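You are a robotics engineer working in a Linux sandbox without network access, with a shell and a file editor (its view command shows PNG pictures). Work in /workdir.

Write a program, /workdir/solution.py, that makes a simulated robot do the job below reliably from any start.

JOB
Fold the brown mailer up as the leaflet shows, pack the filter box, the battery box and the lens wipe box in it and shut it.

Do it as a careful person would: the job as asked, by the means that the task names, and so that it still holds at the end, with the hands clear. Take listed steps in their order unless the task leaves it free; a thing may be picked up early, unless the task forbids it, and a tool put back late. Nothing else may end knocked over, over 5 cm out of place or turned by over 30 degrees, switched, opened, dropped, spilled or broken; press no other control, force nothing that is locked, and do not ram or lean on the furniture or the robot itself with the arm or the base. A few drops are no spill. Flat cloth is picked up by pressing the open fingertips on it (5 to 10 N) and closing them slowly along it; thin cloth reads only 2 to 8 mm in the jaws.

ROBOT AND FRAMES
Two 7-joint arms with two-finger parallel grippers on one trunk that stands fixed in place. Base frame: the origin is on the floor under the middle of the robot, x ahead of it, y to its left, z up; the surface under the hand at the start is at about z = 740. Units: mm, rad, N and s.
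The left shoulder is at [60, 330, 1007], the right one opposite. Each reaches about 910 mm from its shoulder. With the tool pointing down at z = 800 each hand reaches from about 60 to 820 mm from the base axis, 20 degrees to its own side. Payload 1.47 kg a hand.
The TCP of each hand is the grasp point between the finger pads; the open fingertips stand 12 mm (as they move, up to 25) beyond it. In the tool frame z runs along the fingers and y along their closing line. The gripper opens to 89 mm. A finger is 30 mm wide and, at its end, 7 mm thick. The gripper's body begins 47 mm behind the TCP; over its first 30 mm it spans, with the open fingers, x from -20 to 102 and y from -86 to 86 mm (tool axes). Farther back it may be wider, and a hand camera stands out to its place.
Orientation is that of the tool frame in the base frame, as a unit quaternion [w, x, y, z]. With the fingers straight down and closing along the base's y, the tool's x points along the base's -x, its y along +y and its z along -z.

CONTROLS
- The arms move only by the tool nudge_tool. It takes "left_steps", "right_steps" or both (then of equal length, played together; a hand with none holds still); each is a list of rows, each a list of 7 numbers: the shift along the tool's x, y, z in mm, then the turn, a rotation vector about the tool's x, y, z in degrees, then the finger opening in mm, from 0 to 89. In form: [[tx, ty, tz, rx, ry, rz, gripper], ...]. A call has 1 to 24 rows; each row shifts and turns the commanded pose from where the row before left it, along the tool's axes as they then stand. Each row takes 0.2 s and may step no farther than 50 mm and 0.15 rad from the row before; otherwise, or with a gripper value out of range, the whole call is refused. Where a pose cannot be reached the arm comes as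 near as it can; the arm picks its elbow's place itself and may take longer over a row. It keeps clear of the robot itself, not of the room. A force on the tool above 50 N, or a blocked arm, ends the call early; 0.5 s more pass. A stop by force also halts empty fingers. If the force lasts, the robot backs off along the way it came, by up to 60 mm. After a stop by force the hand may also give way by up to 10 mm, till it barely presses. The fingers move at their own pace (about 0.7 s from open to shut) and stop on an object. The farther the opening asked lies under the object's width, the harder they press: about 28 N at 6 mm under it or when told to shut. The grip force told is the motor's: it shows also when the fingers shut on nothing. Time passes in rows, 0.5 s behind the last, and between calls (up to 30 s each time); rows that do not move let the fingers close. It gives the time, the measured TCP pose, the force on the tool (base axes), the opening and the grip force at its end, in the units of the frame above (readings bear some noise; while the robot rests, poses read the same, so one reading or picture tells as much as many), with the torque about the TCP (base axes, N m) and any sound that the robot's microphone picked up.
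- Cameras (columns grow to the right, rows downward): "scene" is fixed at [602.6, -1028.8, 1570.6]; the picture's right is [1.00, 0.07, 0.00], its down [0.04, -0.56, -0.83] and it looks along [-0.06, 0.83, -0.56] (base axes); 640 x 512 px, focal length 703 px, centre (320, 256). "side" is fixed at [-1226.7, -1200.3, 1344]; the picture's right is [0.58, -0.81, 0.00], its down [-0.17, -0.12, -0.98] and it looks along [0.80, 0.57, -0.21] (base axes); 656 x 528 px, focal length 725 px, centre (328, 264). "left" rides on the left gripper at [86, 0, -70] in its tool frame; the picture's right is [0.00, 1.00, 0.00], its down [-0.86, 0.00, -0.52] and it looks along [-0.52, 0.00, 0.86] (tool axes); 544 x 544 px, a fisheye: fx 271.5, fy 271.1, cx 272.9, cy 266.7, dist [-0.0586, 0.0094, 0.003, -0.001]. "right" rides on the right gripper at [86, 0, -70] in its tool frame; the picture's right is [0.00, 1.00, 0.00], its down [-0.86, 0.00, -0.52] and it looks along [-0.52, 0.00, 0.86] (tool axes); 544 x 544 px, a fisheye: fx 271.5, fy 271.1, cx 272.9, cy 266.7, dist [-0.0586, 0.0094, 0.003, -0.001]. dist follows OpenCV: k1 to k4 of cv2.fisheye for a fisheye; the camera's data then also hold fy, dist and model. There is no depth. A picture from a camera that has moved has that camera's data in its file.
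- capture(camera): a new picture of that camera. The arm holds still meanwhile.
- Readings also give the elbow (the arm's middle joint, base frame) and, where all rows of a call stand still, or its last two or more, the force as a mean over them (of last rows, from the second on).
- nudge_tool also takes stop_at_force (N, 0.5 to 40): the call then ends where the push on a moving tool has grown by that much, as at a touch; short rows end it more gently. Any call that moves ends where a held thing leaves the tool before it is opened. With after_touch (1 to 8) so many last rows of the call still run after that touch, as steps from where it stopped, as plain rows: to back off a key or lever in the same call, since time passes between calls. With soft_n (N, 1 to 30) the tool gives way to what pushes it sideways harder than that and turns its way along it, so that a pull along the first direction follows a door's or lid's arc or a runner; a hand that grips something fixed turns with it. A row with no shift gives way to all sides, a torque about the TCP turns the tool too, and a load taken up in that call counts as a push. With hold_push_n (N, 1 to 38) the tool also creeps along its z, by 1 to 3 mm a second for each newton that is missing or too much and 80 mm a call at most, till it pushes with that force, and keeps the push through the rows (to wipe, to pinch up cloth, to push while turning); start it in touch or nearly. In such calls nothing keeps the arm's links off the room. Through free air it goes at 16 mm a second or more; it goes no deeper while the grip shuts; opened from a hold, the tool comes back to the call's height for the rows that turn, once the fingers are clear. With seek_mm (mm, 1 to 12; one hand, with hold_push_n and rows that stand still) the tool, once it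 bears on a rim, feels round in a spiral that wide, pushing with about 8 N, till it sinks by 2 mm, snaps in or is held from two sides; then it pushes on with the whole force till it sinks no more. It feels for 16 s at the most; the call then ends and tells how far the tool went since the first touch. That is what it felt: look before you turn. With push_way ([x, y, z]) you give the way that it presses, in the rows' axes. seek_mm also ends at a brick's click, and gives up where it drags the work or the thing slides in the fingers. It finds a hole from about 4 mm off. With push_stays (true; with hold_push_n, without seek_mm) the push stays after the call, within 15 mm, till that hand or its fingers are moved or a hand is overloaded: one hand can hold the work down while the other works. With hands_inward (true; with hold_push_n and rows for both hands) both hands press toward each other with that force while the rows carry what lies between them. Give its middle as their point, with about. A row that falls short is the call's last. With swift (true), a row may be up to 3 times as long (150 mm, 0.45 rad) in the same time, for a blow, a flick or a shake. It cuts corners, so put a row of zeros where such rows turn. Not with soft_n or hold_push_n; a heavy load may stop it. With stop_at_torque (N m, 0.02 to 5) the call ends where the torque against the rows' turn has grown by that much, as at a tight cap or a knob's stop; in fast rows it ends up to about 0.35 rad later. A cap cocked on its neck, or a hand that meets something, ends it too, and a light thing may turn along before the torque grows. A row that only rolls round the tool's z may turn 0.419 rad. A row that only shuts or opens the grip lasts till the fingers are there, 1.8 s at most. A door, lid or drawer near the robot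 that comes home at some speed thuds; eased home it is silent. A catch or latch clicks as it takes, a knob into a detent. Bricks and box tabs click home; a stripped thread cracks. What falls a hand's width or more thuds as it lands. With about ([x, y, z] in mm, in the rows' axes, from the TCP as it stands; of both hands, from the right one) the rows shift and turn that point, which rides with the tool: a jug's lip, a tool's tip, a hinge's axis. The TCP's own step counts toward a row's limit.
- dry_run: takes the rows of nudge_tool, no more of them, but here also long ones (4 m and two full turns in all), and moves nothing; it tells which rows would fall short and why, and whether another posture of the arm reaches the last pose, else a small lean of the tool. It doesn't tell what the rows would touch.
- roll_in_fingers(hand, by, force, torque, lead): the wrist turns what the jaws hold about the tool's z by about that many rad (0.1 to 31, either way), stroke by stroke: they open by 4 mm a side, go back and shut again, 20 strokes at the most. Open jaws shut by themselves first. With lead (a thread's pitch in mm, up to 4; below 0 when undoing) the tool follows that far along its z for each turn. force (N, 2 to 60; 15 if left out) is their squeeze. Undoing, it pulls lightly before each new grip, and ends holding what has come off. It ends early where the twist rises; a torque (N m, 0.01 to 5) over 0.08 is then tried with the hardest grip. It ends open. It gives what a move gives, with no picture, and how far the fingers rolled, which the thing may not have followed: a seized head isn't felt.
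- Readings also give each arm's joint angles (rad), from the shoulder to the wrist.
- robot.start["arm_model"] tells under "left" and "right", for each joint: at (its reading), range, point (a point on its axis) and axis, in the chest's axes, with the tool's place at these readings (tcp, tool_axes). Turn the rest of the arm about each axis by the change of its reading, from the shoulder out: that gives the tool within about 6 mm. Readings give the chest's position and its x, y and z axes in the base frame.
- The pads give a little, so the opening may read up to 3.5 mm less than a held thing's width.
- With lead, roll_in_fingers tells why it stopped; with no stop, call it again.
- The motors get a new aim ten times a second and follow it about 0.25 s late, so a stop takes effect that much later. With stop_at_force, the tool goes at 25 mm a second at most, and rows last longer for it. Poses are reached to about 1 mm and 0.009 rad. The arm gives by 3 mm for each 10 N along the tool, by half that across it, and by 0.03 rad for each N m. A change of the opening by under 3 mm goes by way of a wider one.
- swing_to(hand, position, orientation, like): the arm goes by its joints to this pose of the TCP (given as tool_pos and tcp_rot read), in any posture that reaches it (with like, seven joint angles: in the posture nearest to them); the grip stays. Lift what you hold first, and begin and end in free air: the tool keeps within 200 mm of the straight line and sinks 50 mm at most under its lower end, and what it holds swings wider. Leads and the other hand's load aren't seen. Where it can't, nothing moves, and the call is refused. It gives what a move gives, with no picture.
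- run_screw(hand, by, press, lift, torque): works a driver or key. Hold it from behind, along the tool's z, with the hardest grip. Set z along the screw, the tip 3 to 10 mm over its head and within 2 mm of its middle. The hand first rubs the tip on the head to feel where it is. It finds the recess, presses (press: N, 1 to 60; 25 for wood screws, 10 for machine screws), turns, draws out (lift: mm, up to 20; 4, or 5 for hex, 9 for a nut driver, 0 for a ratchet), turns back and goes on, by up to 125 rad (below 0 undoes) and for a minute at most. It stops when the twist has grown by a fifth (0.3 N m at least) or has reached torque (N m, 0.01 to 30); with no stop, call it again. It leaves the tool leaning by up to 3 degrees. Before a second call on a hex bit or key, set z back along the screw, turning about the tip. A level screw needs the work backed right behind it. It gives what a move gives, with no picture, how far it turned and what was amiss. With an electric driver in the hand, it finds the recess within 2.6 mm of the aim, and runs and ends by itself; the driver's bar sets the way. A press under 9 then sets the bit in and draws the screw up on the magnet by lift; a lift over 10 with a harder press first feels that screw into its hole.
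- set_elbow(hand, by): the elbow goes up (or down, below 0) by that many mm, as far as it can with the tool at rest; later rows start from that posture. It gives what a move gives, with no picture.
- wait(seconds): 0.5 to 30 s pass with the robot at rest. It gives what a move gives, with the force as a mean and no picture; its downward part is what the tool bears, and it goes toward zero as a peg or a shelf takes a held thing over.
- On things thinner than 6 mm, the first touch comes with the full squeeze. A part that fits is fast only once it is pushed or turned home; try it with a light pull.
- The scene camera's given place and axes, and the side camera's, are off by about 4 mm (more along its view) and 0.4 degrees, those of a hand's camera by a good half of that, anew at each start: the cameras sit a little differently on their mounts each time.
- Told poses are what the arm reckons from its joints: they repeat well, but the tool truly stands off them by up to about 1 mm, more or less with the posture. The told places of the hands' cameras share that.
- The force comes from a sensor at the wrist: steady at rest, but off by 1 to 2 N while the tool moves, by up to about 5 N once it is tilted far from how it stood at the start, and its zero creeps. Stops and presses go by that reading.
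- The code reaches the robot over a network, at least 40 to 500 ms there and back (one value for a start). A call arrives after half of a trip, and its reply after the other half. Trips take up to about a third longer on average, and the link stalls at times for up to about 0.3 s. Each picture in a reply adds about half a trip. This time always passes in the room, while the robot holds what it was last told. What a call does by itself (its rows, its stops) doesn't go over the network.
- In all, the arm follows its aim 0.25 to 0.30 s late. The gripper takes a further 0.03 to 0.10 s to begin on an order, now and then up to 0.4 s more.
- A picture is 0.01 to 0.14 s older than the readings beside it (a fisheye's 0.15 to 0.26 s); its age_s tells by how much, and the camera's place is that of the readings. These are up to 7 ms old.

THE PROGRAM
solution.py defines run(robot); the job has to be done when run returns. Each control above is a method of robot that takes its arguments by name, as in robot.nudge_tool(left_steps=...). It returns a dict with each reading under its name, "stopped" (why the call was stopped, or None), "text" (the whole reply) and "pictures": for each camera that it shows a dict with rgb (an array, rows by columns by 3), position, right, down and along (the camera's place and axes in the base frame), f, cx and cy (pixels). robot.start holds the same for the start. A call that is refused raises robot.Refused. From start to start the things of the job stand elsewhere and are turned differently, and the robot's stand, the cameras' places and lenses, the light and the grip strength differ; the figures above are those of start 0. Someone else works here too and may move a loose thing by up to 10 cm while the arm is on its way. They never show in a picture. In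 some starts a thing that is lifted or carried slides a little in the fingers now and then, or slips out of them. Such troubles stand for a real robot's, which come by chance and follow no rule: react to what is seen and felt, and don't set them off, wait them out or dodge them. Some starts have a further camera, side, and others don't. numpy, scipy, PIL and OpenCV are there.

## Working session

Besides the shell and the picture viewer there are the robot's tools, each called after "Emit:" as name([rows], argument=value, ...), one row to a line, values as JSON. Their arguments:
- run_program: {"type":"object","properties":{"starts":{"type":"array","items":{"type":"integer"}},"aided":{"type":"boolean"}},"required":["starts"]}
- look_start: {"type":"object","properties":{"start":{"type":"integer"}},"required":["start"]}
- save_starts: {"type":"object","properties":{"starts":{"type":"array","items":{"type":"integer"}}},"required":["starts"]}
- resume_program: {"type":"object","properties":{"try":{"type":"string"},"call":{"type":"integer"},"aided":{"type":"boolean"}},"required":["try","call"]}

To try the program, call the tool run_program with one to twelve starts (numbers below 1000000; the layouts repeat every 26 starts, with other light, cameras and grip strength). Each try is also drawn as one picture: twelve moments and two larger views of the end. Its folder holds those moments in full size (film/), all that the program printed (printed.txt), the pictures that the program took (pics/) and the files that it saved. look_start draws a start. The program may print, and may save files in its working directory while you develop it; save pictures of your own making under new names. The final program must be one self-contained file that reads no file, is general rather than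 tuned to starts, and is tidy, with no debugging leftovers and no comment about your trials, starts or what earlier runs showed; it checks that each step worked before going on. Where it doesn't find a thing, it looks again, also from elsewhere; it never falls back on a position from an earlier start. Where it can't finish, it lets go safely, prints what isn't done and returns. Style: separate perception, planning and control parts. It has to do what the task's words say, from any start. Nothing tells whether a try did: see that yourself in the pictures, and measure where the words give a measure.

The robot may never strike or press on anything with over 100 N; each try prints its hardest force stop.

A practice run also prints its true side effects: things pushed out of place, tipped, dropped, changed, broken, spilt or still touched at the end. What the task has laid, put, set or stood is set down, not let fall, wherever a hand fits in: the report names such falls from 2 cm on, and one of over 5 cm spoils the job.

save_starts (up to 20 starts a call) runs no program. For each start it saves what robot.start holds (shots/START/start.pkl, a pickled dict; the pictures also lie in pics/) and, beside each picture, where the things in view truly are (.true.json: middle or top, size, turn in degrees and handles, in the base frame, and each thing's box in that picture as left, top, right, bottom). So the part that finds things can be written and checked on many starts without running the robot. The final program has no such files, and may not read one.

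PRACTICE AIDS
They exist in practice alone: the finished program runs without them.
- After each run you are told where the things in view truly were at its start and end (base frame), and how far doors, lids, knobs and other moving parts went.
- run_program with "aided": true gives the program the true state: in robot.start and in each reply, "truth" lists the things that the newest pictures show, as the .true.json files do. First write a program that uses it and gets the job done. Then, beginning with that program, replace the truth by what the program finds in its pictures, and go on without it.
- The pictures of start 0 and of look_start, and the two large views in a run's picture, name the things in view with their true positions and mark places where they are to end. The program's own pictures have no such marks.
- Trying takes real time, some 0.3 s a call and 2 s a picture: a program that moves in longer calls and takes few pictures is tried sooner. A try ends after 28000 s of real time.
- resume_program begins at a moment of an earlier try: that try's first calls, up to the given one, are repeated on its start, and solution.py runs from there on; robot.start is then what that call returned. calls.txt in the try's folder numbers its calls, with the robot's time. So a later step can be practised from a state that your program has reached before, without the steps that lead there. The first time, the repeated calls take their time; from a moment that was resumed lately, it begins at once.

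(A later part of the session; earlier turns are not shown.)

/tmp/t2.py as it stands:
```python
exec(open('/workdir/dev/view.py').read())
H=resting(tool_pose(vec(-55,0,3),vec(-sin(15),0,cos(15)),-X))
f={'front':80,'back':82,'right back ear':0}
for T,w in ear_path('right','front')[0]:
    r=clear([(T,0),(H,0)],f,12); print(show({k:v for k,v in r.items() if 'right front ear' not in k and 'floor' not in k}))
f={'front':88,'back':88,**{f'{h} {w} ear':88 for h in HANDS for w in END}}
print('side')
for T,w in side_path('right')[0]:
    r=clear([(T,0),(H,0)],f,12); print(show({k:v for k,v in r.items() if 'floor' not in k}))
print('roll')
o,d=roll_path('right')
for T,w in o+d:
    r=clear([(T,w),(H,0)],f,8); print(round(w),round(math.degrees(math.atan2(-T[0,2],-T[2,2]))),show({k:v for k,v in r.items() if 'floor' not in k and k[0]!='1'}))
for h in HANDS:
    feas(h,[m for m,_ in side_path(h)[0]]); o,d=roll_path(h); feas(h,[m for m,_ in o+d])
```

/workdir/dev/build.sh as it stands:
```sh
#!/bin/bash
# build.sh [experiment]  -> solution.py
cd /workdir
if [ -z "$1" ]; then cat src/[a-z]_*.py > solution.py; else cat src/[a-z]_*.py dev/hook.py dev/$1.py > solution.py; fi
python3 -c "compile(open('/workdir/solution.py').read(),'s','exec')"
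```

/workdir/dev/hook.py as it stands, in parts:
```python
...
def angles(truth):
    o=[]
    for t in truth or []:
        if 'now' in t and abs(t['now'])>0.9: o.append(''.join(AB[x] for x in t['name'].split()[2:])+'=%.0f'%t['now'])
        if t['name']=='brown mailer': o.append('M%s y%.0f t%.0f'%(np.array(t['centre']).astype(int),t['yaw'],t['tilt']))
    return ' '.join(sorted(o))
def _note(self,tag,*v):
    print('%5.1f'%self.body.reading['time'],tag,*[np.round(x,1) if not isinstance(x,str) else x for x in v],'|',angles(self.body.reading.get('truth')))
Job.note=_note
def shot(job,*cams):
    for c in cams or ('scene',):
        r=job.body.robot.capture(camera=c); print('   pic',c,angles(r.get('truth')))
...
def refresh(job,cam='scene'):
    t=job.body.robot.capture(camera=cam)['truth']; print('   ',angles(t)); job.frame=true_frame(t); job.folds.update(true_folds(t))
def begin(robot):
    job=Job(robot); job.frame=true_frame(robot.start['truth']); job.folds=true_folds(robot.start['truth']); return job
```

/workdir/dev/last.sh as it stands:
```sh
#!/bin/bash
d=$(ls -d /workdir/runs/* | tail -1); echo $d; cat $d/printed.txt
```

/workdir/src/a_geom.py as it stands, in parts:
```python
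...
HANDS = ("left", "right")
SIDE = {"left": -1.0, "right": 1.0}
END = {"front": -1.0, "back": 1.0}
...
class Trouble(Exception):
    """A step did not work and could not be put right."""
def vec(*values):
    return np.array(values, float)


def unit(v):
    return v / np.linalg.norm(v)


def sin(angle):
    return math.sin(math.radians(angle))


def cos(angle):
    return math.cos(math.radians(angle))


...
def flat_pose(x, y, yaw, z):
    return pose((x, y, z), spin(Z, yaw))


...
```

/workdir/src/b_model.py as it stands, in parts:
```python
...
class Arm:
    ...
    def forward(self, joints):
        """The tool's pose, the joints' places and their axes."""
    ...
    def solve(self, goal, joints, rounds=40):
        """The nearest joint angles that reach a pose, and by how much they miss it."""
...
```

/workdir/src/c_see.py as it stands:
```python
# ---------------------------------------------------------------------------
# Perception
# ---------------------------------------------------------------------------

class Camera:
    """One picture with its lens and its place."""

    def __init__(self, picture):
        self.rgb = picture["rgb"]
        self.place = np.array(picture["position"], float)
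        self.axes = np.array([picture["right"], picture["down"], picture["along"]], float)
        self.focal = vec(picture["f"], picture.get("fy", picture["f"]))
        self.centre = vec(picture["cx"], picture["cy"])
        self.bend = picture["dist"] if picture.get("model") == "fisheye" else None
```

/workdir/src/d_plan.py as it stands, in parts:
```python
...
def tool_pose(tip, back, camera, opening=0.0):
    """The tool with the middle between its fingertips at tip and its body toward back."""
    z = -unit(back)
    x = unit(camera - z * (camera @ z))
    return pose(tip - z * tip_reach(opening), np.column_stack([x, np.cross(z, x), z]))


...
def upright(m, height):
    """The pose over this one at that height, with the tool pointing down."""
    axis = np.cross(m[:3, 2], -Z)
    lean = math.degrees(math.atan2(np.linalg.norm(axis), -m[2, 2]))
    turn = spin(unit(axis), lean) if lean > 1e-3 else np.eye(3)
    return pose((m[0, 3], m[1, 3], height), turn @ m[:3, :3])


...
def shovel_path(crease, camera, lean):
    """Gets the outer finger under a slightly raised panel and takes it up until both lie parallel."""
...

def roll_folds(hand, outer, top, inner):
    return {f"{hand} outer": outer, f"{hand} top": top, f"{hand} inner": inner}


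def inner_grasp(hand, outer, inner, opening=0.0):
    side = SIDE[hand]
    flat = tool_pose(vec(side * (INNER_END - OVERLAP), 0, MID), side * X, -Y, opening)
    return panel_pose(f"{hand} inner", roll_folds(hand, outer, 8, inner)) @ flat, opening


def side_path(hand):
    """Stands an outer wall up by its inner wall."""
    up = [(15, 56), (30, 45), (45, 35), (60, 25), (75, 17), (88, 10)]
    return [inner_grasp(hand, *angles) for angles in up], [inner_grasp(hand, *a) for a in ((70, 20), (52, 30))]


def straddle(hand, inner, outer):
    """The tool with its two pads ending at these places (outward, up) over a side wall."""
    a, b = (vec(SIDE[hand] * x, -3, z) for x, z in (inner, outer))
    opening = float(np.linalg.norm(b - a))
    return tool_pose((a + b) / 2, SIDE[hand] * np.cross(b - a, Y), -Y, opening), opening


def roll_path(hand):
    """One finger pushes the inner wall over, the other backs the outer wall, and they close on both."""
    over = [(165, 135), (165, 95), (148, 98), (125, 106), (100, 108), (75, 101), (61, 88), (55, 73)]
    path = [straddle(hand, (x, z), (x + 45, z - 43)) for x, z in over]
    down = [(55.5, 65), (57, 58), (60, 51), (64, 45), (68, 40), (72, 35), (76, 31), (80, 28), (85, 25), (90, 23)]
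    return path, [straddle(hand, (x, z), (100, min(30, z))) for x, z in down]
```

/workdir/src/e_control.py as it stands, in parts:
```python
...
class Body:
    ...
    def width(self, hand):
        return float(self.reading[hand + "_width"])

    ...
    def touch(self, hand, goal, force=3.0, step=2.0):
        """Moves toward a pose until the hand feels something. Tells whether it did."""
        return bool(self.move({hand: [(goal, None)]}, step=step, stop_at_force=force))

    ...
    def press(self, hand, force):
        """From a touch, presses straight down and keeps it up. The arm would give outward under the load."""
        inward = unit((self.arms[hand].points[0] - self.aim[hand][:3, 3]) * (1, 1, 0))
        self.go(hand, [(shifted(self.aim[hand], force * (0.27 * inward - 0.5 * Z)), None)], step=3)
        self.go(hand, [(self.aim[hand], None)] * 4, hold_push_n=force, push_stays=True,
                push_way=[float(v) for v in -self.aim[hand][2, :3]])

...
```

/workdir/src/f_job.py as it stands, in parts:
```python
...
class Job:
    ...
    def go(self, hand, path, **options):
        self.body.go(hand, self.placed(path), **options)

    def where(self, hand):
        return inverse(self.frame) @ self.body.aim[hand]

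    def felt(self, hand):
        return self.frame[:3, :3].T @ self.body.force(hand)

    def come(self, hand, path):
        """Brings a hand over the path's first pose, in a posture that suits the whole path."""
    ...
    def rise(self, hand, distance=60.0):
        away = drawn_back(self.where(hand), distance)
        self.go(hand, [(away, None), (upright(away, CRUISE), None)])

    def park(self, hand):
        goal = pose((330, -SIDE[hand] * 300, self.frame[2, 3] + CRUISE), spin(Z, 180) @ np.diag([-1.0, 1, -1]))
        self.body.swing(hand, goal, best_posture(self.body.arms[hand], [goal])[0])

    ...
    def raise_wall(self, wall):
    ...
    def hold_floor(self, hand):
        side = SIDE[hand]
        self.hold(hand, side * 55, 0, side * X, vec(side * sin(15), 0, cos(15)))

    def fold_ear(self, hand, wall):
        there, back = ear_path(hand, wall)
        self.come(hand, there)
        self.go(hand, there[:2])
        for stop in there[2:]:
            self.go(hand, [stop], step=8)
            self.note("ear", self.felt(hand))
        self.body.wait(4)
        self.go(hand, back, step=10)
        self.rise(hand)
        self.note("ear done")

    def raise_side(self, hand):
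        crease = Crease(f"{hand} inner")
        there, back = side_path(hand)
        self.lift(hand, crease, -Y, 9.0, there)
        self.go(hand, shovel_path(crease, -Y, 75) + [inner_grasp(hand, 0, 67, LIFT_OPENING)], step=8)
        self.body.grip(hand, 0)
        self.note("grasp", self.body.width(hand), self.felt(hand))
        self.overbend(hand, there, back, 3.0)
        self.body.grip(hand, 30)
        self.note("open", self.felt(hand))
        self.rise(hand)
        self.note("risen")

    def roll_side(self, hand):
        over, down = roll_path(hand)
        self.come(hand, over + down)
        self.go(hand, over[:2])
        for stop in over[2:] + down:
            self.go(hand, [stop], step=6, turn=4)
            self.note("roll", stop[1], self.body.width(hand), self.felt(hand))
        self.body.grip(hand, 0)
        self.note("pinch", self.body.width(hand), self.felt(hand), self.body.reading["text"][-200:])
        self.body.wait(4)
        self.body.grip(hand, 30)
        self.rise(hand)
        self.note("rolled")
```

```bash
cd /workdir; cat > /tmp/t3.py <<'E'
exec(open('/workdir/dev/view.py').read())
np.set_printoptions(precision=2)
print(ARM['left'].low,ARM['left'].high)
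rng=np.random.default_rng(0)
for h in HANDS:
  o,d=roll_path(h)
  for name,T in(('first',o[1][0]),('over',o[-1][0]),('last',d[-1][0])):
    a=ARM[h]; S=[]
    for i in range(150):
        q,m=a.solve(M8@T,rng.uniform(a.low,a.high)*0.8,50)
        if m<1 and abs(q[4])<1.7 and q[5]>-0.5: S.append(np.r_[q,a.forward(q)[1][3]])
    S=np.array(S); S=S[np.argsort(S[:,8])]
    print(h,name,len(S))
    k=S[S[:,9]>1000]
    for r in k[np.linspace(0,len(k)-1,7).astype(int)]: print('   ',r[:7],r[7:].round())
E
python3 /tmp/t3.py
```

```text
[-3.05 -2.02 -3.05 -0.05 -3.05 -1.66 -3.05] [3.05 2.06 3.05 3.16 3.05 3.11 3.05]
left first 49
    [ 1.2   0.95 -1.42  2.22  1.61  1.7   2.22] [ 197.  123. 1172.]
    [ 0.85  0.42 -0.92  2.24  1.28  1.19  2.28] [ 188.  246. 1262.]
    [ 0.08  0.26 -0.08  2.26  1.07  0.94  2.38] [ 186.  324. 1276.]
    [-0.95  0.45  1.    2.31  0.66  0.66  2.63] [ 184.  428. 1259.]
    [ 1.86 -0.89 -1.84  2.34 -0.17  0.54 -3.05] [ 177.  542. 1180.]
    [ 1.82 -1.02 -1.81  2.33 -0.41  0.58 -2.88] [ 174.  566. 1149.]
    [ 1.74 -1.52 -1.68  2.26 -1.03  0.9  -2.47] [ 162.  610. 1016.]
left over 36
    [ 1.23  0.67 -1.08  2.18  1.6   1.26  2.36] [ 171.  155. 1221.]
    [-1.98 -0.61  2.14  2.18  1.56  1.19  2.36] [ 176.  173. 1231.]
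    [ 0.29  0.36 -0.02  2.2   1.25  0.77  2.42] [ 206.  287. 1263.]
    [ 2.36 -0.71 -2.04  2.3   0.39  0.33  2.97] [ 242.  445. 1213.]
    [-0.87  0.84  1.16  2.31  0.03  0.3  -3.05] [ 246.  476. 1187.]
    [ 2.21 -0.96 -1.96  2.3  -0.32  0.32 -2.79] [ 249.  503. 1158.]
    [ 2.04 -1.54 -1.75  2.2  -1.22  0.74 -2.22] [ 239.  568. 1005.]
left last 43
    [ 1.64  1.39 -1.54  1.96  1.42  1.47  2.87] [  91.   38. 1057.]
    [ 1.29  0.6  -0.86  2.04  0.64  0.79 -3.05] [ 151.  155. 1230.]
    [-2.03 -0.5   2.49  2.06  0.45  0.73 -2.93] [ 168.  186. 1244.]
    [ 0.37  0.4   0.11  2.07 -0.07  0.67 -2.57] [ 210.  265. 1256.]
    [-0.3   0.58  0.83  2.04 -0.61  0.78 -2.2 ] [ 253.  349. 1233.]
    [-0.61  1.    1.28  1.99 -1.11  1.12 -1.92] [ 297.  435. 1153.]
    [-0.68  1.51  1.6   1.96 -1.5   1.58 -1.82] [ 321.  472. 1027.]
right first 50
    [ 1.8  -1.51 -1.67  2.16 -0.94  0.96 -2.6 ] [ 179. -603. 1020.]
    [ 1.85 -1.19 -1.78  2.2  -0.58  0.75 -2.82] [ 185. -581. 1106.]
    [ 1.91 -0.97 -1.86  2.23 -0.25  0.67 -3.05] [ 190. -549. 1161.]
    [-0.94  0.54  0.98  2.21  0.5   0.72  2.69] [ 199. -446. 1244.]
    [-0.6   0.39  0.61  2.18  0.76  0.84  2.51] [ 202. -389. 1262.]
    [-2.53 -0.42  2.44  2.14  1.17  1.19  2.28] [ 207. -267. 1258.]
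    [ 1.13  1.15 -1.48  2.12  1.68  1.92  2.2 ] [ 223. -109. 1122.]
right over 47
    [ 2.06 -1.53 -1.75  2.15 -1.11  0.79 -2.37] [ 244. -564. 1010.]
    [-1.01  1.23  1.28  2.19 -0.75  0.56 -2.57] [ 251. -542. 1091.]
    [-0.88  0.89  1.15  2.24 -0.06  0.41 -3.05] [ 251. -485. 1175.]
    [-0.88  0.89  1.15  2.24 -0.06  0.41 -3.05] [ 251. -485. 1175.]
    [-0.33  0.46  0.61  2.17  0.91  0.64  2.55] [ 231. -356. 1250.]
    [ 0.7   0.45 -0.51  2.13  1.31  1.    2.36] [ 205. -241. 1251.]
    [-1.89 -0.85  1.94  2.12  1.64  1.47  2.33] [ 179. -125. 1187.]
right last 46
    [-0.68  1.55  1.63  1.94 -1.53  1.62 -1.91] [ 321. -473. 1015.]
    [-0.56  0.86  1.16  1.99 -0.97  1.   -2.08] [ 286. -414. 1182.]
    [-0.17  0.52  0.66  2.04 -0.47  0.74 -2.39] [ 244. -328. 1241.]
    [-2.76 -0.41 -3.05  2.06 -0.06  0.67 -2.67] [ 212. -264. 1254.]
    [ 1.13  0.53 -0.7   2.04  0.5   0.75 -3.05] [ 168. -179. 1239.]
    [ 1.46  0.8  -1.11  1.99  0.91  0.96  2.97] [ 132. -109. 1193.]
    [ 1.61  1.59 -1.65  1.94  1.56  1.66  2.77] [ 100.  -35. 1005.]
```

```bash
cd /workdir; python3 - <<'E'
p='src/d_plan.py'; s=open(p).read()
s=s.replace("side * X, -Y, opening)","side * X, Y, opening)")
s=s.replace("up = [(15, 56), (30, 45), (45, 35), (60, 25), (75, 17), (88, 10)]","up = [(15, 54), (30, 41), (45, 28), (60, 16), (72, 7), (82, 0)]")
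s=s.replace("for a in ((70, 20), (52, 30))]","for a in ((65, 14), (48, 28))]")
a=s.index("    a, b = (vec(SIDE[hand] * x, -3"); b=s.index("def roll_path")
s=s[:a]+'''    a, b = (vec(SIDE[hand] * x, -5, z) for x, z in (inner, outer))
    opening, tilt = float(np.linalg.norm(b - a)), 26
    back = unit(SIDE[hand] * np.cross(b - a, Y))
    return tool_pose((a + b) / 2 + 15 * sin(tilt) * back, cos(tilt) * back - sin(tilt) * Y, Y, opening), opening


'''+s[b:]
open(p,'w').write(s)
p='src/f_job.py'; s=open(p).read()
s=s.replace("crease, -Y, 9.0","crease, Y, 9.0").replace("shovel_path(crease, -Y, 75)","shovel_path(crease, Y, 75)").replace("side * 55, 0","side * 45, 0")
open(p,'w').write(s)
E
sed -i 's/vec(-55,0,3)/vec(-45,0,3)/' /tmp/t2.py; python3 /tmp/t2.py
```

```text
0fin1-right outer:7 0fin-1-right outer:8 0fin-1-right top:8
0fin-1-right outer:8 0fin1-right outer:8
0fin-1-right outer:10 0fin1-right outer:10

0kn1-front:7
side
1body-left front ear:8 1body-left back ear:9
1body-left front ear:8 1body-left back ear:9
1body-left front ear:8 1body-left back ear:9
1body-left front ear:8 1body-left back ear:9
1body-left front ear:8 1body-left back ear:9
1body-left front ear:8 1body-left back ear:9 0cam-tuck:10
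roll
62 44 
62 44 
62 44 
62 44 
62 44 
62 44 
62 44 
62 44 0fin1-right front ear:2
57 38 0fin1-right front ear:2
51 33 0fin1-right front ear:3
45 28 0fin1-right front ear:3 0fin1-right back ear:7
39 23 0fin1-right front ear:3 0fin1-right back ear:7
34 17 0fin1-right front ear:3 0fin1-right back ear:5
28 10 0fin1-right front ear:2 0fin1-right back ear:3
24 2 0fin1-right front ear:2 0fin1-right back ear:2
20 0 0fin1-right front ear:2 0fin1-right back ear:2
15 0 0fin1-right front ear:2 0fin1-right back ear:2
10 0 0fin1-right back ear:2 0fin1-right front ear:2 0kn1-right front ear:7
left cost 0.14 min [ -0.1   -0.01   0.35   1.75  -0.03   0.62   0.1    0.   325.55] max [  0.07   0.22   0.38   2.26   0.24   1.4    0.48   0.11 336.26]
left cost 1.56 min [ -0.73  -0.33  -0.16   1.83   0.12  -0.42  -1.97   0.   224.22] max [  0.84   0.5    0.95   2.57   2.66   1.39   0.41   0.25 347.62]
right cost 0.11 min [  -0.1     0.03    0.33    1.71   -0.03    0.67    0.02    0.   -216.74] max [   0.08    0.26    0.36    2.2     0.22    1.4     0.39    0.07 -132.87]
right cost 1.25 min [  -0.7    -0.25    0.19    1.78    0.05   -0.44   -1.75    0.   -303.18] max [  0.55   0.48   0.92   2.5    2.31   1.39   0.37   0.2  -30.55]
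```

```bash
cd /workdir; cat > dev/x1.py <<'E'
def run(robot):
    job=begin(robot)
    try:
        for w in END:
            job.raise_wall(w); job.park('right'); refresh(job)
        job.hold_floor('right')
        for w in END: job.fold_ear('left',w)
        job.park('left'); job.rise('right'); job.park('right'); refresh(job)
        job.hold_floor('left')
        for w in END: job.fold_ear('right',w)
        job.raise_side('right')
        refresh(job)
        job.roll_side('right')
        job.park('right')
        refresh(job)
    except Trouble as e: print('TROUBLE',e); shot(job)
E
dev/build.sh x1
```

```text
(no output)
```

Emit:
run_program(starts=[8], aided=true)

```text
start 8: the program ran to its end; ended at 312 s after 143 calls; force stops 1, the hardest at 50 N; side effects: spares box is still touched; spares box right front ear is still touched; spares box right roll is still touched; spares box right inner is still touched; picture: runs/026_start8/film.png
truly, at the start (base frame, mm): brown mailer middle [519.0, -3.0, 741.0], turned -88.0 degrees; filter box middle [422.0, 283.0, 748.0], turned 164.0 degrees; brown mailer inside top [523.0, -2.0, 743.0], turned -88.0 degrees; battery box middle [412.0, -294.0, 751.0], turned -157.0 degrees; lens wipe box middle [686.0, -254.0, 749.0], turned 56.0 degrees; brown mailer right inner wall middle [526.0, -202.0, 741.0], turned to 0.0 degrees (shut 90.0, open 0.0); brown mailer right wall top middle [525.0, -167.0, 741.0], turned to 0.0 degrees (shut 90.0, open 0.0); brown mailer right front ear middle [432.0, -128.0, 741.0], turned to -0.0 degrees (shut 90.0, open 0.0); brown mailer right outer wall middle [524.0, -133.0, 741.0], turned to 0.0 degrees (shut 90.0, open 0.0); brown mailer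 right back ear middle [615.0, -122.0, 741.0], turned to 0.0 degrees (shut 90.0, open 0.0); brown mailer left front ear middle [423.0, 116.0, 741.0], turned to -0.0 degrees (shut 90.0, open 0.0); brown mailer front wall middle [426.0, -6.0, 741.0], turned to 0.0 degrees (shut 90.0, open 0.0); brown mailer left outer wall middle [515.0, 127.0, 741.0], turned to 0.0 degrees (shut 90.0, open 0.0); brown mailer left wall top middle [513.0, 162.0, 741.0], turned to 0.0 degrees (shut 90.0, open 0.0); brown mailer left inner wall middle [512.0, 196.0, 741.0], turned to 0.0 degrees (shut 90.0, open 0.0); brown mailer right lid wing middle [708.0, -106.0, 741.0], turned to 0.0 degrees (shut 90.0, open 0.0)
truly, at the end (base frame, mm): brown mailer middle [517.0, 7.0, 742.0], turned -85.0 degrees; filter box middle [422.0, 283.0, 748.0], turned 164.0 degrees; brown mailer inside top [521.0, 7.0, 743.0], turned -85.0 degrees; battery box middle [412.0, -294.0, 751.0], turned -157.0 degrees; lens wipe box middle [686.0, -254.0, 749.0], turned 56.0 degrees; brown mailer right inner wall middle [527.0, -107.0, 827.0], turned to 59.4 degrees (shut 90.0, open 0.0); brown mailer right wall top middle [529.0, -124.0, 799.0], turned to 6.6 degrees (shut 90.0, open 0.0); brown mailer right front ear middle [482.0, -97.0, 778.0], turned to 78.3 degrees (shut 90.0, open 0.0); brown mailer right outer wall middle [527.0, -107.0, 769.0], turned to 60.2 degrees (shut 90.0, open 0.0); brown mailer left front ear middle [464.0, 100.0, 779.0], turned to 83.7 degrees (shut 90.0, open 0.0); brown mailer front wall middle [447.0, 0.0, 772.0], turned to 73.2 degrees (shut 90.0, open 0.0); brown mailer left back ear middle [557.0, 111.0, 781.0], turned to 79.6 degrees (shut 90.0, open 0.0); brown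 mailer right back ear middle [575.0, -87.0, 780.0], turned to 81.2 degrees (shut 90.0, open 0.0); brown mailer back wall middle [591.0, 14.0, 771.0], turned to 66.0 degrees (shut 90.0, open 0.0); brown mailer left outer wall middle [505.0, 136.0, 742.0], turned to -0.0 degrees (shut 90.0, open 0.0); brown mailer left wall top middle [502.0, 171.0, 742.0], turned to 0.1 degrees (shut 90.0, open 0.0)
truly, parts that move: brown mailer right inner wall turns from 90 (shut) to 0 (open) degrees: 0 at the start, 0 to 89.5 on the way, 59.4 at the end; brown mailer right wall top turns from 90 (shut) to 0 (open) degrees: 0 at the start, -1.9 to 13.3 on the way, 6.6 at the end; brown mailer right front ear turns from 90 (shut) to 0 (open) degrees: -0 at the start, -0.5 to 149.4 on the way, 78.3 at the end; brown mailer right outer wall turns from 90 (shut) to 0 (open) degrees: 0 at the start, -0.3 to 79.5 on the way, 60.2 at the end; brown mailer right back ear turns from 90 (shut) to 0 (open) degrees: 0 at the start, -0.4 to 142.1 on the way, 81.2 at the end; brown mailer left front ear turns from 90 (shut) to 0 (open) degrees: -0 at the start, -2.1 to 147.2 on the way, 83.7 at the end; brown mailer front wall turns from 90 (shut) to 0 (open) degrees: 0 at the start, 0 to 136 on the way, 73.2 at the end; brown mailer left outer wall turns from 90 (shut) to 0 (open) degrees: 0 at the start, 0 to 3.3 on the way, -0 at the end
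[517 -10 741] y-86 t0 Rbe=82 Rfe=86 Rin=25 Rout=39 Rtop=2 b=66 f=74
288.1 roll 62.2 62.0 [ 0.2  1.3 -2.2] | Lbe=80 Lfe=84 M[517 -10 741] y-86 t0 Rbe=82 Rfe=86 Rin=25 Rout=39 Rtop=2 b=66 f=74
289.7 roll 62.2 62.0 [ 0.9  1.3 -2.2] | Lbe=80 Lfe=84 M[517 -10 741] y-86 t0 Rbe=82 Rfe=86 Rin=25 Rout=50 Rtop=2 b=66 f=74
291.3 roll 62.2 62.0 [ 0.7  1.3 -2.3] | Lbe=80 Lfe=84 M[517 -10 741] y-86 t0 Rbe=82 Rfe=86 Rin=25 Rout=68 Rtop=2 b=66 f=74
293.2 roll 62.2 65.3 [ 6.5 -3.3  8. ] | Lbe=80 Lfe=84 M[517 -10 741] y-86 t0 Rbe=83 Rfe=86 Rin=28 Rout=76 Rtop=-1 b=66 f=74
294.4 roll 62.2 67.3 [14.8  1.   4.9] | Lbe=80 Lfe=84 M[518  -3 741] y-86 t0 Rbe=82 Rfe=86 Rin=60 Rout=55 Rtop=1 b=66 f=74
295.4 roll 56.6 64.0 [15.1  1.4  3.3] | Lbe=80 Lfe=84 M[518  -2 741] y-86 t0 Rbe=82 Rfe=86 Rin=66 Rout=55 Rtop=1 b=66 f=74
296.4 roll 51.3 63.4 [10.6  1.7  6. ] | Lbe=80 Lfe=84 M[518  -2 741] y-86 t0 Rbe=82 Rfe=86 Rin=67 Rout=58 Rtop=1 b=66 f=74
297.9 roll 45.2 63.4 [ 7.9  2.7 10.2] | Lbe=80 Lfe=84 M[518  -2 741] y-86 t0 Rbe=82 Rfe=86 Rin=69 Rout=61 Rtop=1 b=66 f=74
298.9 roll 39.0 63.4 [6.7 4.3 9.3] | Lbe=80 Lfe=84 M[518  -2 741] y-86 t0 Rbe=82 Rfe=86 Rin=71 Rout=61 Rtop=4 b=66 f=74
299.9 roll 33.5 63.4 [5.3 3.8 8.4] | Lbe=80 Lfe=84 M[518  -2 741] y-86 t0 Rbe=82 Rfe=86 Rin=72 Rout=62 Rtop=7 b=66 f=74
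300.9 roll 28.4 63.4 [2.4 5.6 4.3] | Lbe=80 Lfe=84 M[518  -2 741] y-86 t0 Rbe=82 Rfe=86 Rin=74 Rout=63 Rtop=11 b=66 f=74
301.8 roll 24.0 62.7 [1. 3. 3.] | Lbe=80 Lfe=84 M[518  -3 741] y-86 t0 Rbe=82 Rfe=86 Rin=78 Rout=66 Rtop=11 b=66 f=74
302.6 roll 20.0 62.7 [3.  6.1 5.5] | Lbe=80 Lfe=84 M[517  -3 741] y-86 t0 Rbe=82 Rfe=86 Rin=82 Rout=65 Rtop=11 b=66 f=74
303.4 roll 15.0 62.7 [4.4 0.9 8. ] | Lbe=80 Lfe=84 M[517  -3 741] y-86 t0 Rbe=82 Rfe=86 Rin=85 Rout=62 Rtop=11 b=66 f=74
304.2 roll 10.0 62.7 [5.2 2.1 7.4] | Lbe=80 Lfe=84 M[517  -3 741] y-86 t0 Rbe=82 Rfe=84 Rin=89 Rout=59 Rtop=10 b=66 f=74
305.0 pinch 62.7 [ 5.3  3.2 10. ] 6.0, -247.9, 1240.0]
right joints allow a turn about the tool's z of: [5.585, -1.571]
chest position: [-0.5, -0.0, 1007.0]
chest axes: [[1.0, 0.0, 0.0006], [0.0, 1.0, 0.0001], [-0.0006, -0.0001, 1.0]] | Lbe=80 Lfe=84 M[517  -3 741] y-86 t0 Rbe=82 Rfe=84 Rin=89 Rout=59 Rtop=10 b=66 f=74
TROUBLE a move was stopped: stopped in row 2 (left hand): the force on the tool passed its limit at 50 N (the readings are from after the stop); the commanded pose is now the measured one
   pic scene Lbe=80 Lfe=84 M[517   7 742] y-85 t0 Rbe=81 Rfe=78 Rin=59 Rout=60 Rtop=7 b=66 f=73
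```

```bash
cd /workdir; dev/last.sh | cut -c1-150 | sed 's/M\[/[/' | head -72
```

```text
/workdir/runs/026_start8
 10.5 touched [ 1.4  0.4 -0.2] | [519  -3 742] y-88 t0
 13.4 held [ 1.2  0.1 -0.7] [-1.3  2.4 23.9] | [519  -3 742] y-88 t0
 22.3 lift 1.3 [ 7.1 -0.6  4.9] [-2.5 -1.2 25.1] | [519  -3 742] y-88 t0
 24.7 lifting [ 6.5 -0.   3. ] | [519  -3 742] y-88 t0 Rfe=27
 27.5 lifting [ 5.  -2.1  9. ] | [519  -3 742] y-88 t0 Rfe=68
 29.4 lifted | [519  -3 742] y-88 t0 Rfe=32
 34.8 grasp 2.6 | [519  -3 742] y-88 t0 Rfe=60
 55.4 peak [ 0.2 -1.8  6.5] | Lfe=-2 [521  -4 742] y-88 t0 f=136
 62.4 risen | Lfe=-1 [521  -5 742] y-89 t0 Rfe=13 f=80
    Lfe=-1 [521  -5 742] y-89 t0 Rfe=13 f=80
 72.1 touched [ 1.5 -0.7 -0.3] | Lfe=-1 [521  -5 742] y-89 t0 f=80
 75.1 held [ 1.2 -1.1 -0.8] [-3.2  0.6 24.5] | Lfe=-1 [521  -5 741] y-89 t0 f=80
 83.4 lift 0.5 [ 6.  -1.3  3.3] [-1.  -3.1 24.3] | [521  -5 742] y-89 t0 Rfe=13
 84.2 lift 0.5 [ 7.  -1.2  2.8] [-1.  -3.2 24.3] | [521  -5 742] y-89 t0 Rfe=13
 86.5 lifting [ 7.5 -0.9  2.1] | [521  -4 742] y-89 t0 Rbe=26 Rfe=13
 89.3 lifting [ 4.5 -2.   5.7] | [522  -4 742] y-89 t0 Rbe=72 f=80
 91.3 lifted | [522  -4 742] y-89 t0 Rbe=34 f=80
 97.0 grasp 3.3 | [522  -5 742] y-89 t0 Rbe=60 f=80
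117.1 peak [0.8 3.6 3.3] | [520  -6 742] y-89 t1 Rfe=13 b=136 f=78
124.9 risen | Lfe=-1 [516  -9 742] y-86 t0 Rbe=15 Rfe=13 b=76 f=78
    Lbe=-1 Lfe=-1 [516  -9 742] y-86 t0 Rfe=13
135.0 touched [0.5 1.  0.7] | Lfe=-1 [516  -9 741] y-86 t0 Rbe=15 Rfe=13 b=76 f=78
138.0 held [0.5 0.7 0.2] [-3.6 -0.5 24.4] | Lfe=-1 [516  -9 741] y-86 t0 Rbe=15 Rfe=13 b=76 f=78
144.2 ear [-3.4 -0.7 -0.2] | Lbe=-1 Lfe=18 [516  -9 741] y-86 t0 Rbe=15 Rfe=13 b=76 f=84
145.8 ear [-3.2 -0.8 -1. ] | Lbe=-1 Lfe=49 [516  -9 741] y-86 t0 Rbe=15 Rfe=13 b=76 f=86
147.2 ear [-3.1 -0.6 -0.4] | Lbe=-1 Lfe=84 [516  -9 741] y-86 t0 Rbe=15 Rfe=13 b=76 f=84
148.4 ear [-1.9  0.3  0.5] | Lbe=-1 Lfe=120 [516  -9 741] y-86 t0 Rbe=15 Rfe=13 b=76 f=82
149.6 ear [-1.1  0.8  0.2] | Lbe=-1 Lfe=147 [516  -9 741] y-86 t0 Rbe=15 Rfe=13 b=76 f=75
159.7 ear done | Lfe=85 [516  -9 741] y-86 t0 Rbe=15 Rfe=13 b=76 f=74
168.3 ear [-3.7  1.5 -0.8] | Lbe=18 [516  -9 741] y-86 t0 Rbe=15 Rfe=13 b=80 f=74
169.7 ear [-3.3  1.2 -1.1] | Lbe=52 Lfe=85 [516  -9 741] y-86 t0 Rbe=15 Rfe=13 b=82 f=74
171.1 ear [-2.8  1.1 -0.3] | Lbe=81 Lfe=85 [516  -9 741] y-86 t0 Rbe=15 Rfe=13 b=82 f=74
172.3 ear [-2.1  0.8  0.5] | Lbe=113 Lfe=85 [516  -9 741] y-86 t0 Rbe=15 Rfe=13 b=80 f=74
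173.4 ear [-1.4 -0.4  0.4] | Lbe=140 Lfe=85 [516  -9 741] y-86 t0 Rbe=15 Rfe=13 b=71 f=74
182.9 ear done | Lbe=80 Lfe=85 [517  -9 741] y-86 t0 Rbe=15 Rfe=13 b=70 f=74
    Lbe=80 Lfe=85 [516 -10 741] y-86 t0 Rfe=13
199.0 touched [ 0.4 -0.3 -0.4] | Lbe=80 Lfe=85 [516 -10 741] y-86 t0 Rfe=13 b=70 f=74
202.0 held [ 0.3 -0.7 -0.9] [-3.1  0.4 23.5] | Lbe=80 Lfe=84 [516 -10 741] y-86 t0 Rfe=13 b=70 f=74
208.3 ear [-0.8  0.7 -2.3] | Lbe=80 Lfe=84 [516 -10 741] y-86 t0 Rbe=15 Rfe=24 b=70 f=74
209.7 ear [-0.1  0.4 -1.8] | Lbe=80 Lfe=84 [516 -10 741] y-86 t0 Rbe=15 Rfe=52 b=70 f=78
211.8 ear [ 0.7  1.3 -0.7] | Lbe=80 Lfe=84 [516 -10 741] y-86 t0 Rbe=15 Rfe=86 b=70 f=79
213.0 ear [ 0.7  0.7 -0.2] | Lbe=80 Lfe=84 [516 -10 741] y-86 t0 Rbe=15 Rfe=118 b=70 f=78
214.2 ear [0.2 0.7 0.5] | Lbe=80 Lfe=84 [516 -10 741] y-86 t0 Rbe=15 Rfe=149 b=70 f=74
224.4 ear done | Lbe=80 Lfe=84 [516 -10 741] y-86 t0 Rfe=86 b=70 f=74
229.9 ear [-0.6  1.4 -1.3] | Lbe=80 Lfe=84 [516 -10 741] y-86 t0 Rbe=24 b=70 f=74
231.3 ear [ 0.7  1.  -2. ] | Lbe=80 Lfe=84 [516 -10 741] y-86 t0 Rbe=54 Rfe=86 b=72 f=74
232.7 ear [ 0.6  1.3 -2.4] | Lbe=80 Lfe=84 [516 -10 741] y-86 t0 Rbe=83 Rfe=86 b=73 f=74
233.9 ear [ 0.6 -0.1 -1.5] | Lbe=80 Lfe=84 [516 -10 741] y-86 t0 Rbe=113 Rfe=86 b=73 f=74
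235.1 ear [ 0.8 -0.4 -1.2] | Lbe=80 Lfe=84 [516 -10 741] y-86 t0 Rbe=142 Rfe=86 b=67 f=74
245.2 ear done | Lbe=80 Lfe=84 [516 -10 741] y-86 t0 Rbe=82 Rfe=86 b=66 f=74
254.6 lift 0.6 [5.2 0.5 1.1] [-1.7 -2.1 23.7] | Lbe=80 Lfe=84 [516 -10 741] y-86 t0 Rbe=82 Rfe=86 b=66 f=74
255.4 lift 0.6 [ 7.3 -1.1  2.1] [-1.8 -2.2 23.9] | Lbe=80 Lfe=84 [516 -10 741] y-86 t0 Rbe=82 Rfe=86 b=66 f=74
256.2 lift 0.6 [ 8.6 -0.4  1.9] [-1.8 -2.  23.8] | Lbe=80 Lfe=84 [516 -10 741] y-86 t0 Rbe=82 Rfe=86 b=66 f=74
258.6 lifting [ 8.2 -1.5  1.7] | Lbe=80 Lfe=84 [516 -10 741] y-86 t0 Rbe=82 Rfe=86 Rin=14 Rtop=13 b=66 f=74
261.5 lifting [ 1.1 -0.7  0.5] | Lbe=80 Lfe=84 [516  -9 741] y-86 t0 Rbe=82 Rfe=86 Rin=53 Rout=8 Rtop=13 b=66 f=74
263.5 lifted | Lbe=80 Lfe=84 [516  -9 741] y-86 t0 Rbe=82 Rfe=86 Rin=24 Rtop=2 b=66 f=74
268.9 grasp 3.3 [-3.8  0.6 -0.9] | Lbe=80 Lfe=84 [517 -10 741] y-86 t0 Rbe=82 Rfe=86 Rin=54 Rout=7 Rtop=12 b=66 f=74
275.8 peak [ 1.   0.2 -5.2] | Lbe=80 Lfe=84 Lout=3 [517 -10 746] y-86 t3 Rbe=85 Rfe=86 Rin=10 Rout=80 Rtop=-2 b=66 f=74
279.3 open [-0.3  0.2 -0.9] | Lbe=80 Lfe=84 [516 -10 741] y-86 t0 Rbe=82 Rfe=86 Rin=27 Rout=46 Rtop=2 b=66 f=74
281.2 risen | Lbe=80 Lfe=84 [516 -10 741] y-86 t0 Rbe=82 Rfe=86 b=66 f=74
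    Lbe=80 Lfe=84 [516 -10 741] y-86 t0 Rbe=82 Rfe=86 b=66 f=74
286.5 roll 62.2 62.0 [-0.2  1.6 -2.5] | Lbe=80 Lfe=84 [517 -10 741] y-86 t0 Rbe=82 Rfe=86 Rin=25 Rout=39 Rtop=2 b=66 f=74
288.1 roll 62.2 62.0 [ 0.2  1.3 -2.2] | Lbe=80 Lfe=84 [517 -10 741] y-86 t0 Rbe=82 Rfe=86 Rin=25 Rout=39 Rtop=2 b=66 f=74
289.7 roll 62.2 62.0 [ 0.9  1.3 -2.2] | Lbe=80 Lfe=84 [517 -10 741] y-86 t0 Rbe=82 Rfe=86 Rin=25 Rout=50 Rtop=2 b=66 f=74
291.3 roll 62.2 62.0 [ 0.7  1.3 -2.3] | Lbe=80 Lfe=84 [517 -10 741] y-86 t0 Rbe=82 Rfe=86 Rin=25 Rout=68 Rtop=2 b=66 f=74
293.2 roll 62.2 65.3 [ 6.5 -3.3  8. ] | Lbe=80 Lfe=84 [517 -10 741] y-86 t0 Rbe=83 Rfe=86 Rin=28 Rout=76 Rtop=-1 b=66 f=74
294.4 roll 62.2 67.3 [14.8  1.   4.9] | Lbe=80 Lfe=84 [518  -3 741] y-86 t0 Rbe=82 Rfe=86 Rin=60 Rout=55 Rtop=1 b=66 f=74
295.4 roll 56.6 64.0 [15.1  1.4  3.3] | Lbe=80 Lfe=84 [518  -2 741] y-86 t0 Rbe=82 Rfe=86 Rin=66 Rout=55 Rtop=1 b=66 f=74
296.4 roll 51.3 63.4 [10.6  1.7  6. ] | Lbe=80 Lfe=84 [518  -2 741] y-86 t0 Rbe=82 Rfe=86 Rin=67 Rout=58 Rtop=1 b=66 f=74
297.9 roll 45.2 63.4 [ 7.9  2.7 10.2] | Lbe=80 Lfe=84 [518  -2 741] y-86 t0 Rbe=82 Rfe=86 Rin=69 Rout=61 Rtop=1 b=66 f=74
298.9 roll 39.0 63.4 [6.7 4.3 9.3] | Lbe=80 Lfe=84 [518  -2 741] y-86 t0 Rbe=82 Rfe=86 Rin=71 Rout=61 Rtop=4 b=66 f=74
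```

```bash
cd /workdir; grep -n -E " 2(79|8[0-7])\.[0-9] s" runs/026_start8/calls.txt; grep -E " (245|183|184|18[5-9]|19[0-2])\.[0-9] s" runs/026_start8/calls.txt
python3 - <<'E'
p='src/d_plan.py'; s=open(p).read()
s=s.replace("over = [(165, 135), (165, 95), (148, 98), (125, 106), (100, 108), (75, 101), (61, 88), (55, 73)]","over = [(215, 130), (208, 80), (175, 80), (140, 100), (103, 107), (80, 105), (68, 98), (59, 86), (55, 73)]")
open(p,'w').write(s)
p='dev/hook.py'; s=open(p).read()
s=s.replace("o.append('M%s y%.0f t%.0f'%(np.array(t['centre']).astype(int),t['yaw'],t['tilt']))","o.append('~%d,%d,%d y%.0f'%(*t['centre'],t['yaw'])+(' t%.0f'%t['tilt'] if t['tilt'] else ''))")
s=s.replace("""def _note(self,tag,*v):
    print('%5.1f'%self.body.reading['time'],tag,*[np.round(x,1) if not isinstance(x,str) else x for x in v],'|',angles(self.body.reading.get('truth')))""",
"""_seen={}
def _note(self,tag,*v):
    out=[]
    for a in angles(self.body.reading.get('truth')).replace(' y','y').replace(' t','t').split():
        k=a.split('=')[0] if '=' in a else '~'
        if _seen.get(k)!=a: out.append(a)
        _seen[k]=a
    print('%5.1f'%self.body.reading['time'],tag,*[np.round(x,1) if not isinstance(x,str) else x for x in v],'|',*out)""")
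s=s.replace(""".replace(' y','y').replace(' t','t').split()""",""".replace(' y','_y').replace(' t0','').split()""")
open(p,'w').write(s)
p='src/f_job.py'; s=open(p).read()
s=s.replace("""self.body.reading["text"][-200:])""","""[l for l in self.body.reading["text"].split("\\n") if "click" in l or "sound" in l].__repr__())""")
open(p,'w').write(s)
E
cat > dev/x2.py <<'E'
def run(robot):
    job=Job(robot); job.frame=flat_pose(516.4,-9.7,-86.2,740); job.body.opening['left']=0
    refresh(job)
    try:
        job.roll_side('right')
        job.park('right')
        refresh(job)
    except Trouble as e: print('TROUBLE',e); shot(job)
E
dev/build.sh x2
```

```text
118:118 279.3 s nudge_tool
119:119 281.2 s nudge_tool
120:120 281.3 s capture
121:121 283.2 s swing_to
122:122 285.4 s nudge_tool
123:123 286.5 s nudge_tool
75 185.7 s swing_to
76 188.1 s nudge_tool
77 190.9 s swing_to
78 191.0 s capture
103 245.2 s nudge_tool
```

Emit:
resume_program(try="026_start8", call=119, aided=true)

```text
start 8: the program ran to its end; ended at 308 s after 21 calls; force stops 1, the hardest at 54 N; side effects: spares box is still touched; spares box right side is still touched; spares box right inner is still touched; picture: runs/027_start8/film.png
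truly, at the start (base frame, mm): brown mailer middle [519.0, -3.0, 741.0], turned -88.0 degrees; filter box middle [422.0, 283.0, 748.0], turned 164.0 degrees; brown mailer inside top [523.0, -2.0, 743.0], turned -88.0 degrees; battery box middle [412.0, -294.0, 751.0], turned -157.0 degrees; lens wipe box middle [686.0, -254.0, 749.0], turned 56.0 degrees; brown mailer right inner wall middle [526.0, -202.0, 741.0], turned to 0.0 degrees (shut 90.0, open 0.0); brown mailer right wall top middle [525.0, -167.0, 741.0], turned to 0.0 degrees (shut 90.0, open 0.0); brown mailer right front ear middle [432.0, -128.0, 741.0], turned to -0.0 degrees (shut 90.0, open 0.0); brown mailer right outer wall middle [524.0, -133.0, 741.0], turned to 0.0 degrees (shut 90.0, open 0.0); brown mailer right back ear middle [615.0, -122.0, 741.0], turned to 0.0 degrees (shut 90.0, open 0.0); brown mailer left front ear middle [423.0, 116.0, 741.0], turned to -0.0 degrees (shut 90.0, open 0.0); brown mailer front wall middle [426.0, -6.0, 741.0], turned to 0.0 degrees (shut 90.0, open 0.0); brown mailer left outer wall middle [515.0, 127.0, 741.0], turned to 0.0 degrees (shut 90.0, open 0.0); brown mailer left wall top middle [513.0, 162.0, 741.0], turned to 0.0 degrees (shut 90.0, open 0.0); brown mailer left inner wall middle [512.0, 196.0, 741.0], turned to 0.0 degrees (shut 90.0, open 0.0); brown mailer right lid wing middle [708.0, -106.0, 741.0], turned to 0.0 degrees (shut 90.0, open 0.0)
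truly, at the end (base frame, mm): brown mailer middle [518.0, -10.0, 741.0], turned -86.0 degrees; filter box middle [422.0, 283.0, 748.0], turned 164.0 degrees; brown mailer inside top [522.0, -9.0, 743.0], turned -86.0 degrees; battery box middle [412.0, -294.0, 751.0], turned -157.0 degrees; lens wipe box middle [686.0, -254.0, 749.0], turned 56.0 degrees; brown mailer right wall top middle [526.0, -106.0, 808.0], turned to 8.2 degrees (shut 90.0, open 0.0); brown mailer right inner wall middle [523.0, -77.0, 798.0], turned to 105.3 degrees (shut 90.0, open 0.0); brown mailer right front ear middle [482.0, -106.0, 778.0], turned to 92.9 degrees (shut 90.0, open 0.0); brown mailer right outer wall middle [526.0, -107.0, 773.0], turned to 91.1 degrees (shut 90.0, open 0.0); brown mailer left front ear middle [467.0, 84.0, 778.0], turned to 84.4 degrees (shut 90.0, open 0.0); brown mailer left back ear middle [558.0, 93.0, 780.0], turned to 80.2 degrees (shut 90.0, open 0.0); brown mailer right back ear middle [573.0, -100.0, 780.0], turned to 92.1 degrees (shut 90.0, open 0.0); brown mailer left outer wall middle [508.0, 120.0, 742.0], turned to 0.8 degrees (shut 90.0, open 0.0); brown mailer front wall middle [448.0, -15.0, 771.0], turned to 73.7 degrees (shut 90.0, open 0.0); brown mailer back wall middle [592.0, -4.0, 771.0], turned to 67.2 degrees (shut 90.0, open 0.0); brown mailer left wall top middle [505.0, 155.0, 742.0], turned to 0.0 degrees (shut 90.0, open 0.0)
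truly, parts that move: brown mailer right inner wall turns from 90 (shut) to 0 (open) degrees: 0 at the start, 0 to 105.3 on the way, 105.3 at the end; brown mailer right wall top turns from 90 (shut) to 0 (open) degrees: 0 at the start, -1.9 to 13.7 on the way, 8.2 at the end; brown mailer right front ear turns from 90 (shut) to 0 (open) degrees: -0 at the start, -0.5 to 149.4 on the way, 92.9 at the end; brown mailer right outer wall turns from 90 (shut) to 0 (open) degrees: 0 at the start, -0.3 to 91.8 on the way, 91.1 at the end; brown mailer right back ear turns from 90 (shut) to 0 (open) degrees: 0 at the start, -0.4 to 142.1 on the way, 92.1 at the end; brown mailer left front ear turns from 90 (shut) to 0 (open) degrees: -0 at the start, -2.1 to 147.2 on the way, 84.4 at the end; brown mailer front wall turns from 90 (shut) to 0 (open) degrees: 0 at the start, 0 to 136 on the way, 73.7 at the end; brown mailer left outer wall turns from 90 (shut) to 0 (open) degrees: 0 at the start, 0 to 3.3 on the way, 0.8 at the end
    Lbe=80 Lfe=84 Rbe=82 Rfe=86 b=66 f=74 ~516,-10,741 y-86
287.6 roll 62.2 62.0 [ 0.1  1.6 -2.5] | Lbe=80 Lfe=84 Rbe=82 Rfe=86 Rin=26 Rout=42 Rtop=2 b=66 f=74 ~517,-10,741_y-86
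289.6 roll 62.2 62.0 [ 0.5  1.5 -2.8] | Rout=60
291.5 roll 62.2 62.0 [ 0.7  1.8 -2.8] | Rbe=84 Rin=30 Rout=77 Rtop=4
292.9 roll 62.2 62.0 [ 0.6  1.6 -2.5] | Rbe=88 Rfe=88 Rin=34 Rout=87 Rtop=6
294.1 roll 62.2 62.0 [ 1.4  2.2 -1.8] | Rbe=91 Rfe=90 Rin=41 Rout=90 Rtop=8
295.3 roll 62.2 62.4 [-0.   1.3  0.2] | Rbe=94 Rfe=94 Rin=54 Rout=92 Rtop=13
296.5 roll 62.2 62.4 [ 0.9  0.2 -0.4] | Rfe=95 Rin=72 Rtop=14
297.5 roll 56.6 56.4 [ 0.9  1.3 -0.1] | Rin=84 Rtop=13
298.4 roll 51.3 52.1 [0.5 0.8 0.5] | Rbe=93 Rfe=93 Rin=94 Rout=91
299.4 roll 45.2 46.9 [ 0.5 -1.7 10. ] | Rbe=94 Rfe=96 Rin=100 Rout=92 Rtop=10
300.9 roll 39.0 44.6 [ 1.1 -4.  19.6] | Rbe=92 Rfe=94 Rin=103 Rout=91 Rtop=9
301.9 roll 33.5 42.9 [ 0.9 -7.2 28.1] | Rbe=93 Rin=104 Rout=92
303.5 roll 28.4 41.2 [-0.3 -7.3 33.3] | Rfe=95
305.0 roll 24.0 39.9 [ -1.9 -10.8  36.9] | Rfe=94 Rout=91 Rtop=10 b=67
305.8 roll 20.0 39.6 [ -2.8 -10.8  41.4] | Rin=105
306.6 roll 15.0 39.6 [ -4.7 -11.3  46.9] | Rbe=92 Rfe=93
TROUBLE a move was stopped: stopped in row 1 (right hand): the force on the tool passed its limit at 54 N (the readings are from after the stop); the commanded pose is now the measured one
   pic scene Lbe=80 Lfe=84 Rbe=92 Rfe=93 Rin=105 Rout=91 Rtop=8 b=67 f=74 ~518,-10,741 y-86
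```

```bash
cd /workdir; python3 - <<'E'
p='src/d_plan.py'; s=open(p).read()
s=s.replace("def roll_folds(",'''def squaring_path(hand):
    """A finger on the top edge of each ear draws the front and the back wall upright."""
    side = SIDE[hand]
    stops = [(100, 66), (68, 66), (63, 58), (61, 50), (59, 42), (57, 34), (55, 26), (45, 26)]
    return [(tool_pose(vec(side * 99, 0, z), Z, side * X, opening), opening) for z, opening in stops]


def roll_folds(''')
open(p,'w').write(s)
p='src/f_job.py'; s=open(p).read()
s=s.replace("    def fold_ear(self",'''    def hold_ears(self, hand):
        path = squaring_path(hand)
        self.come(hand, path)
        self.go(hand, path[:2])
        for stop in path[2:-1]:
            self.go(hand, [stop], step=1.5)
            self.note("square", self.body.width(hand), self.felt(hand))
        if not self.body.touch(hand, self.frame @ path[-1][0], 4.0):
            raise Trouble("the ears are not under the hand")
        self.note("touched", self.where(hand)[:3, 3], self.felt(hand))
        self.body.press(hand, 12.0)
        self.note("held", self.where(hand)[:3, 3], self.felt(hand))

    def fold_ear(self''')
open(p,'w').write(s)
E
cat > dev/x2.py <<'E'
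def run(robot):
    job=Job(robot); job.frame=flat_pose(516.4,-9.7,-86.2,740); job.body.opening['left']=0
    try:
        job.park('right')
        job.rise('left')
        refresh(job)
        job.hold_ears('left')
        job.roll_side('right')
        job.park('right')
        job.rise('left'); job.park('left')
        refresh(job)
    except Trouble as e: print('TROUBLE',e); shot(job)
E
dev/build.sh x2
```

```text
(no output)
```

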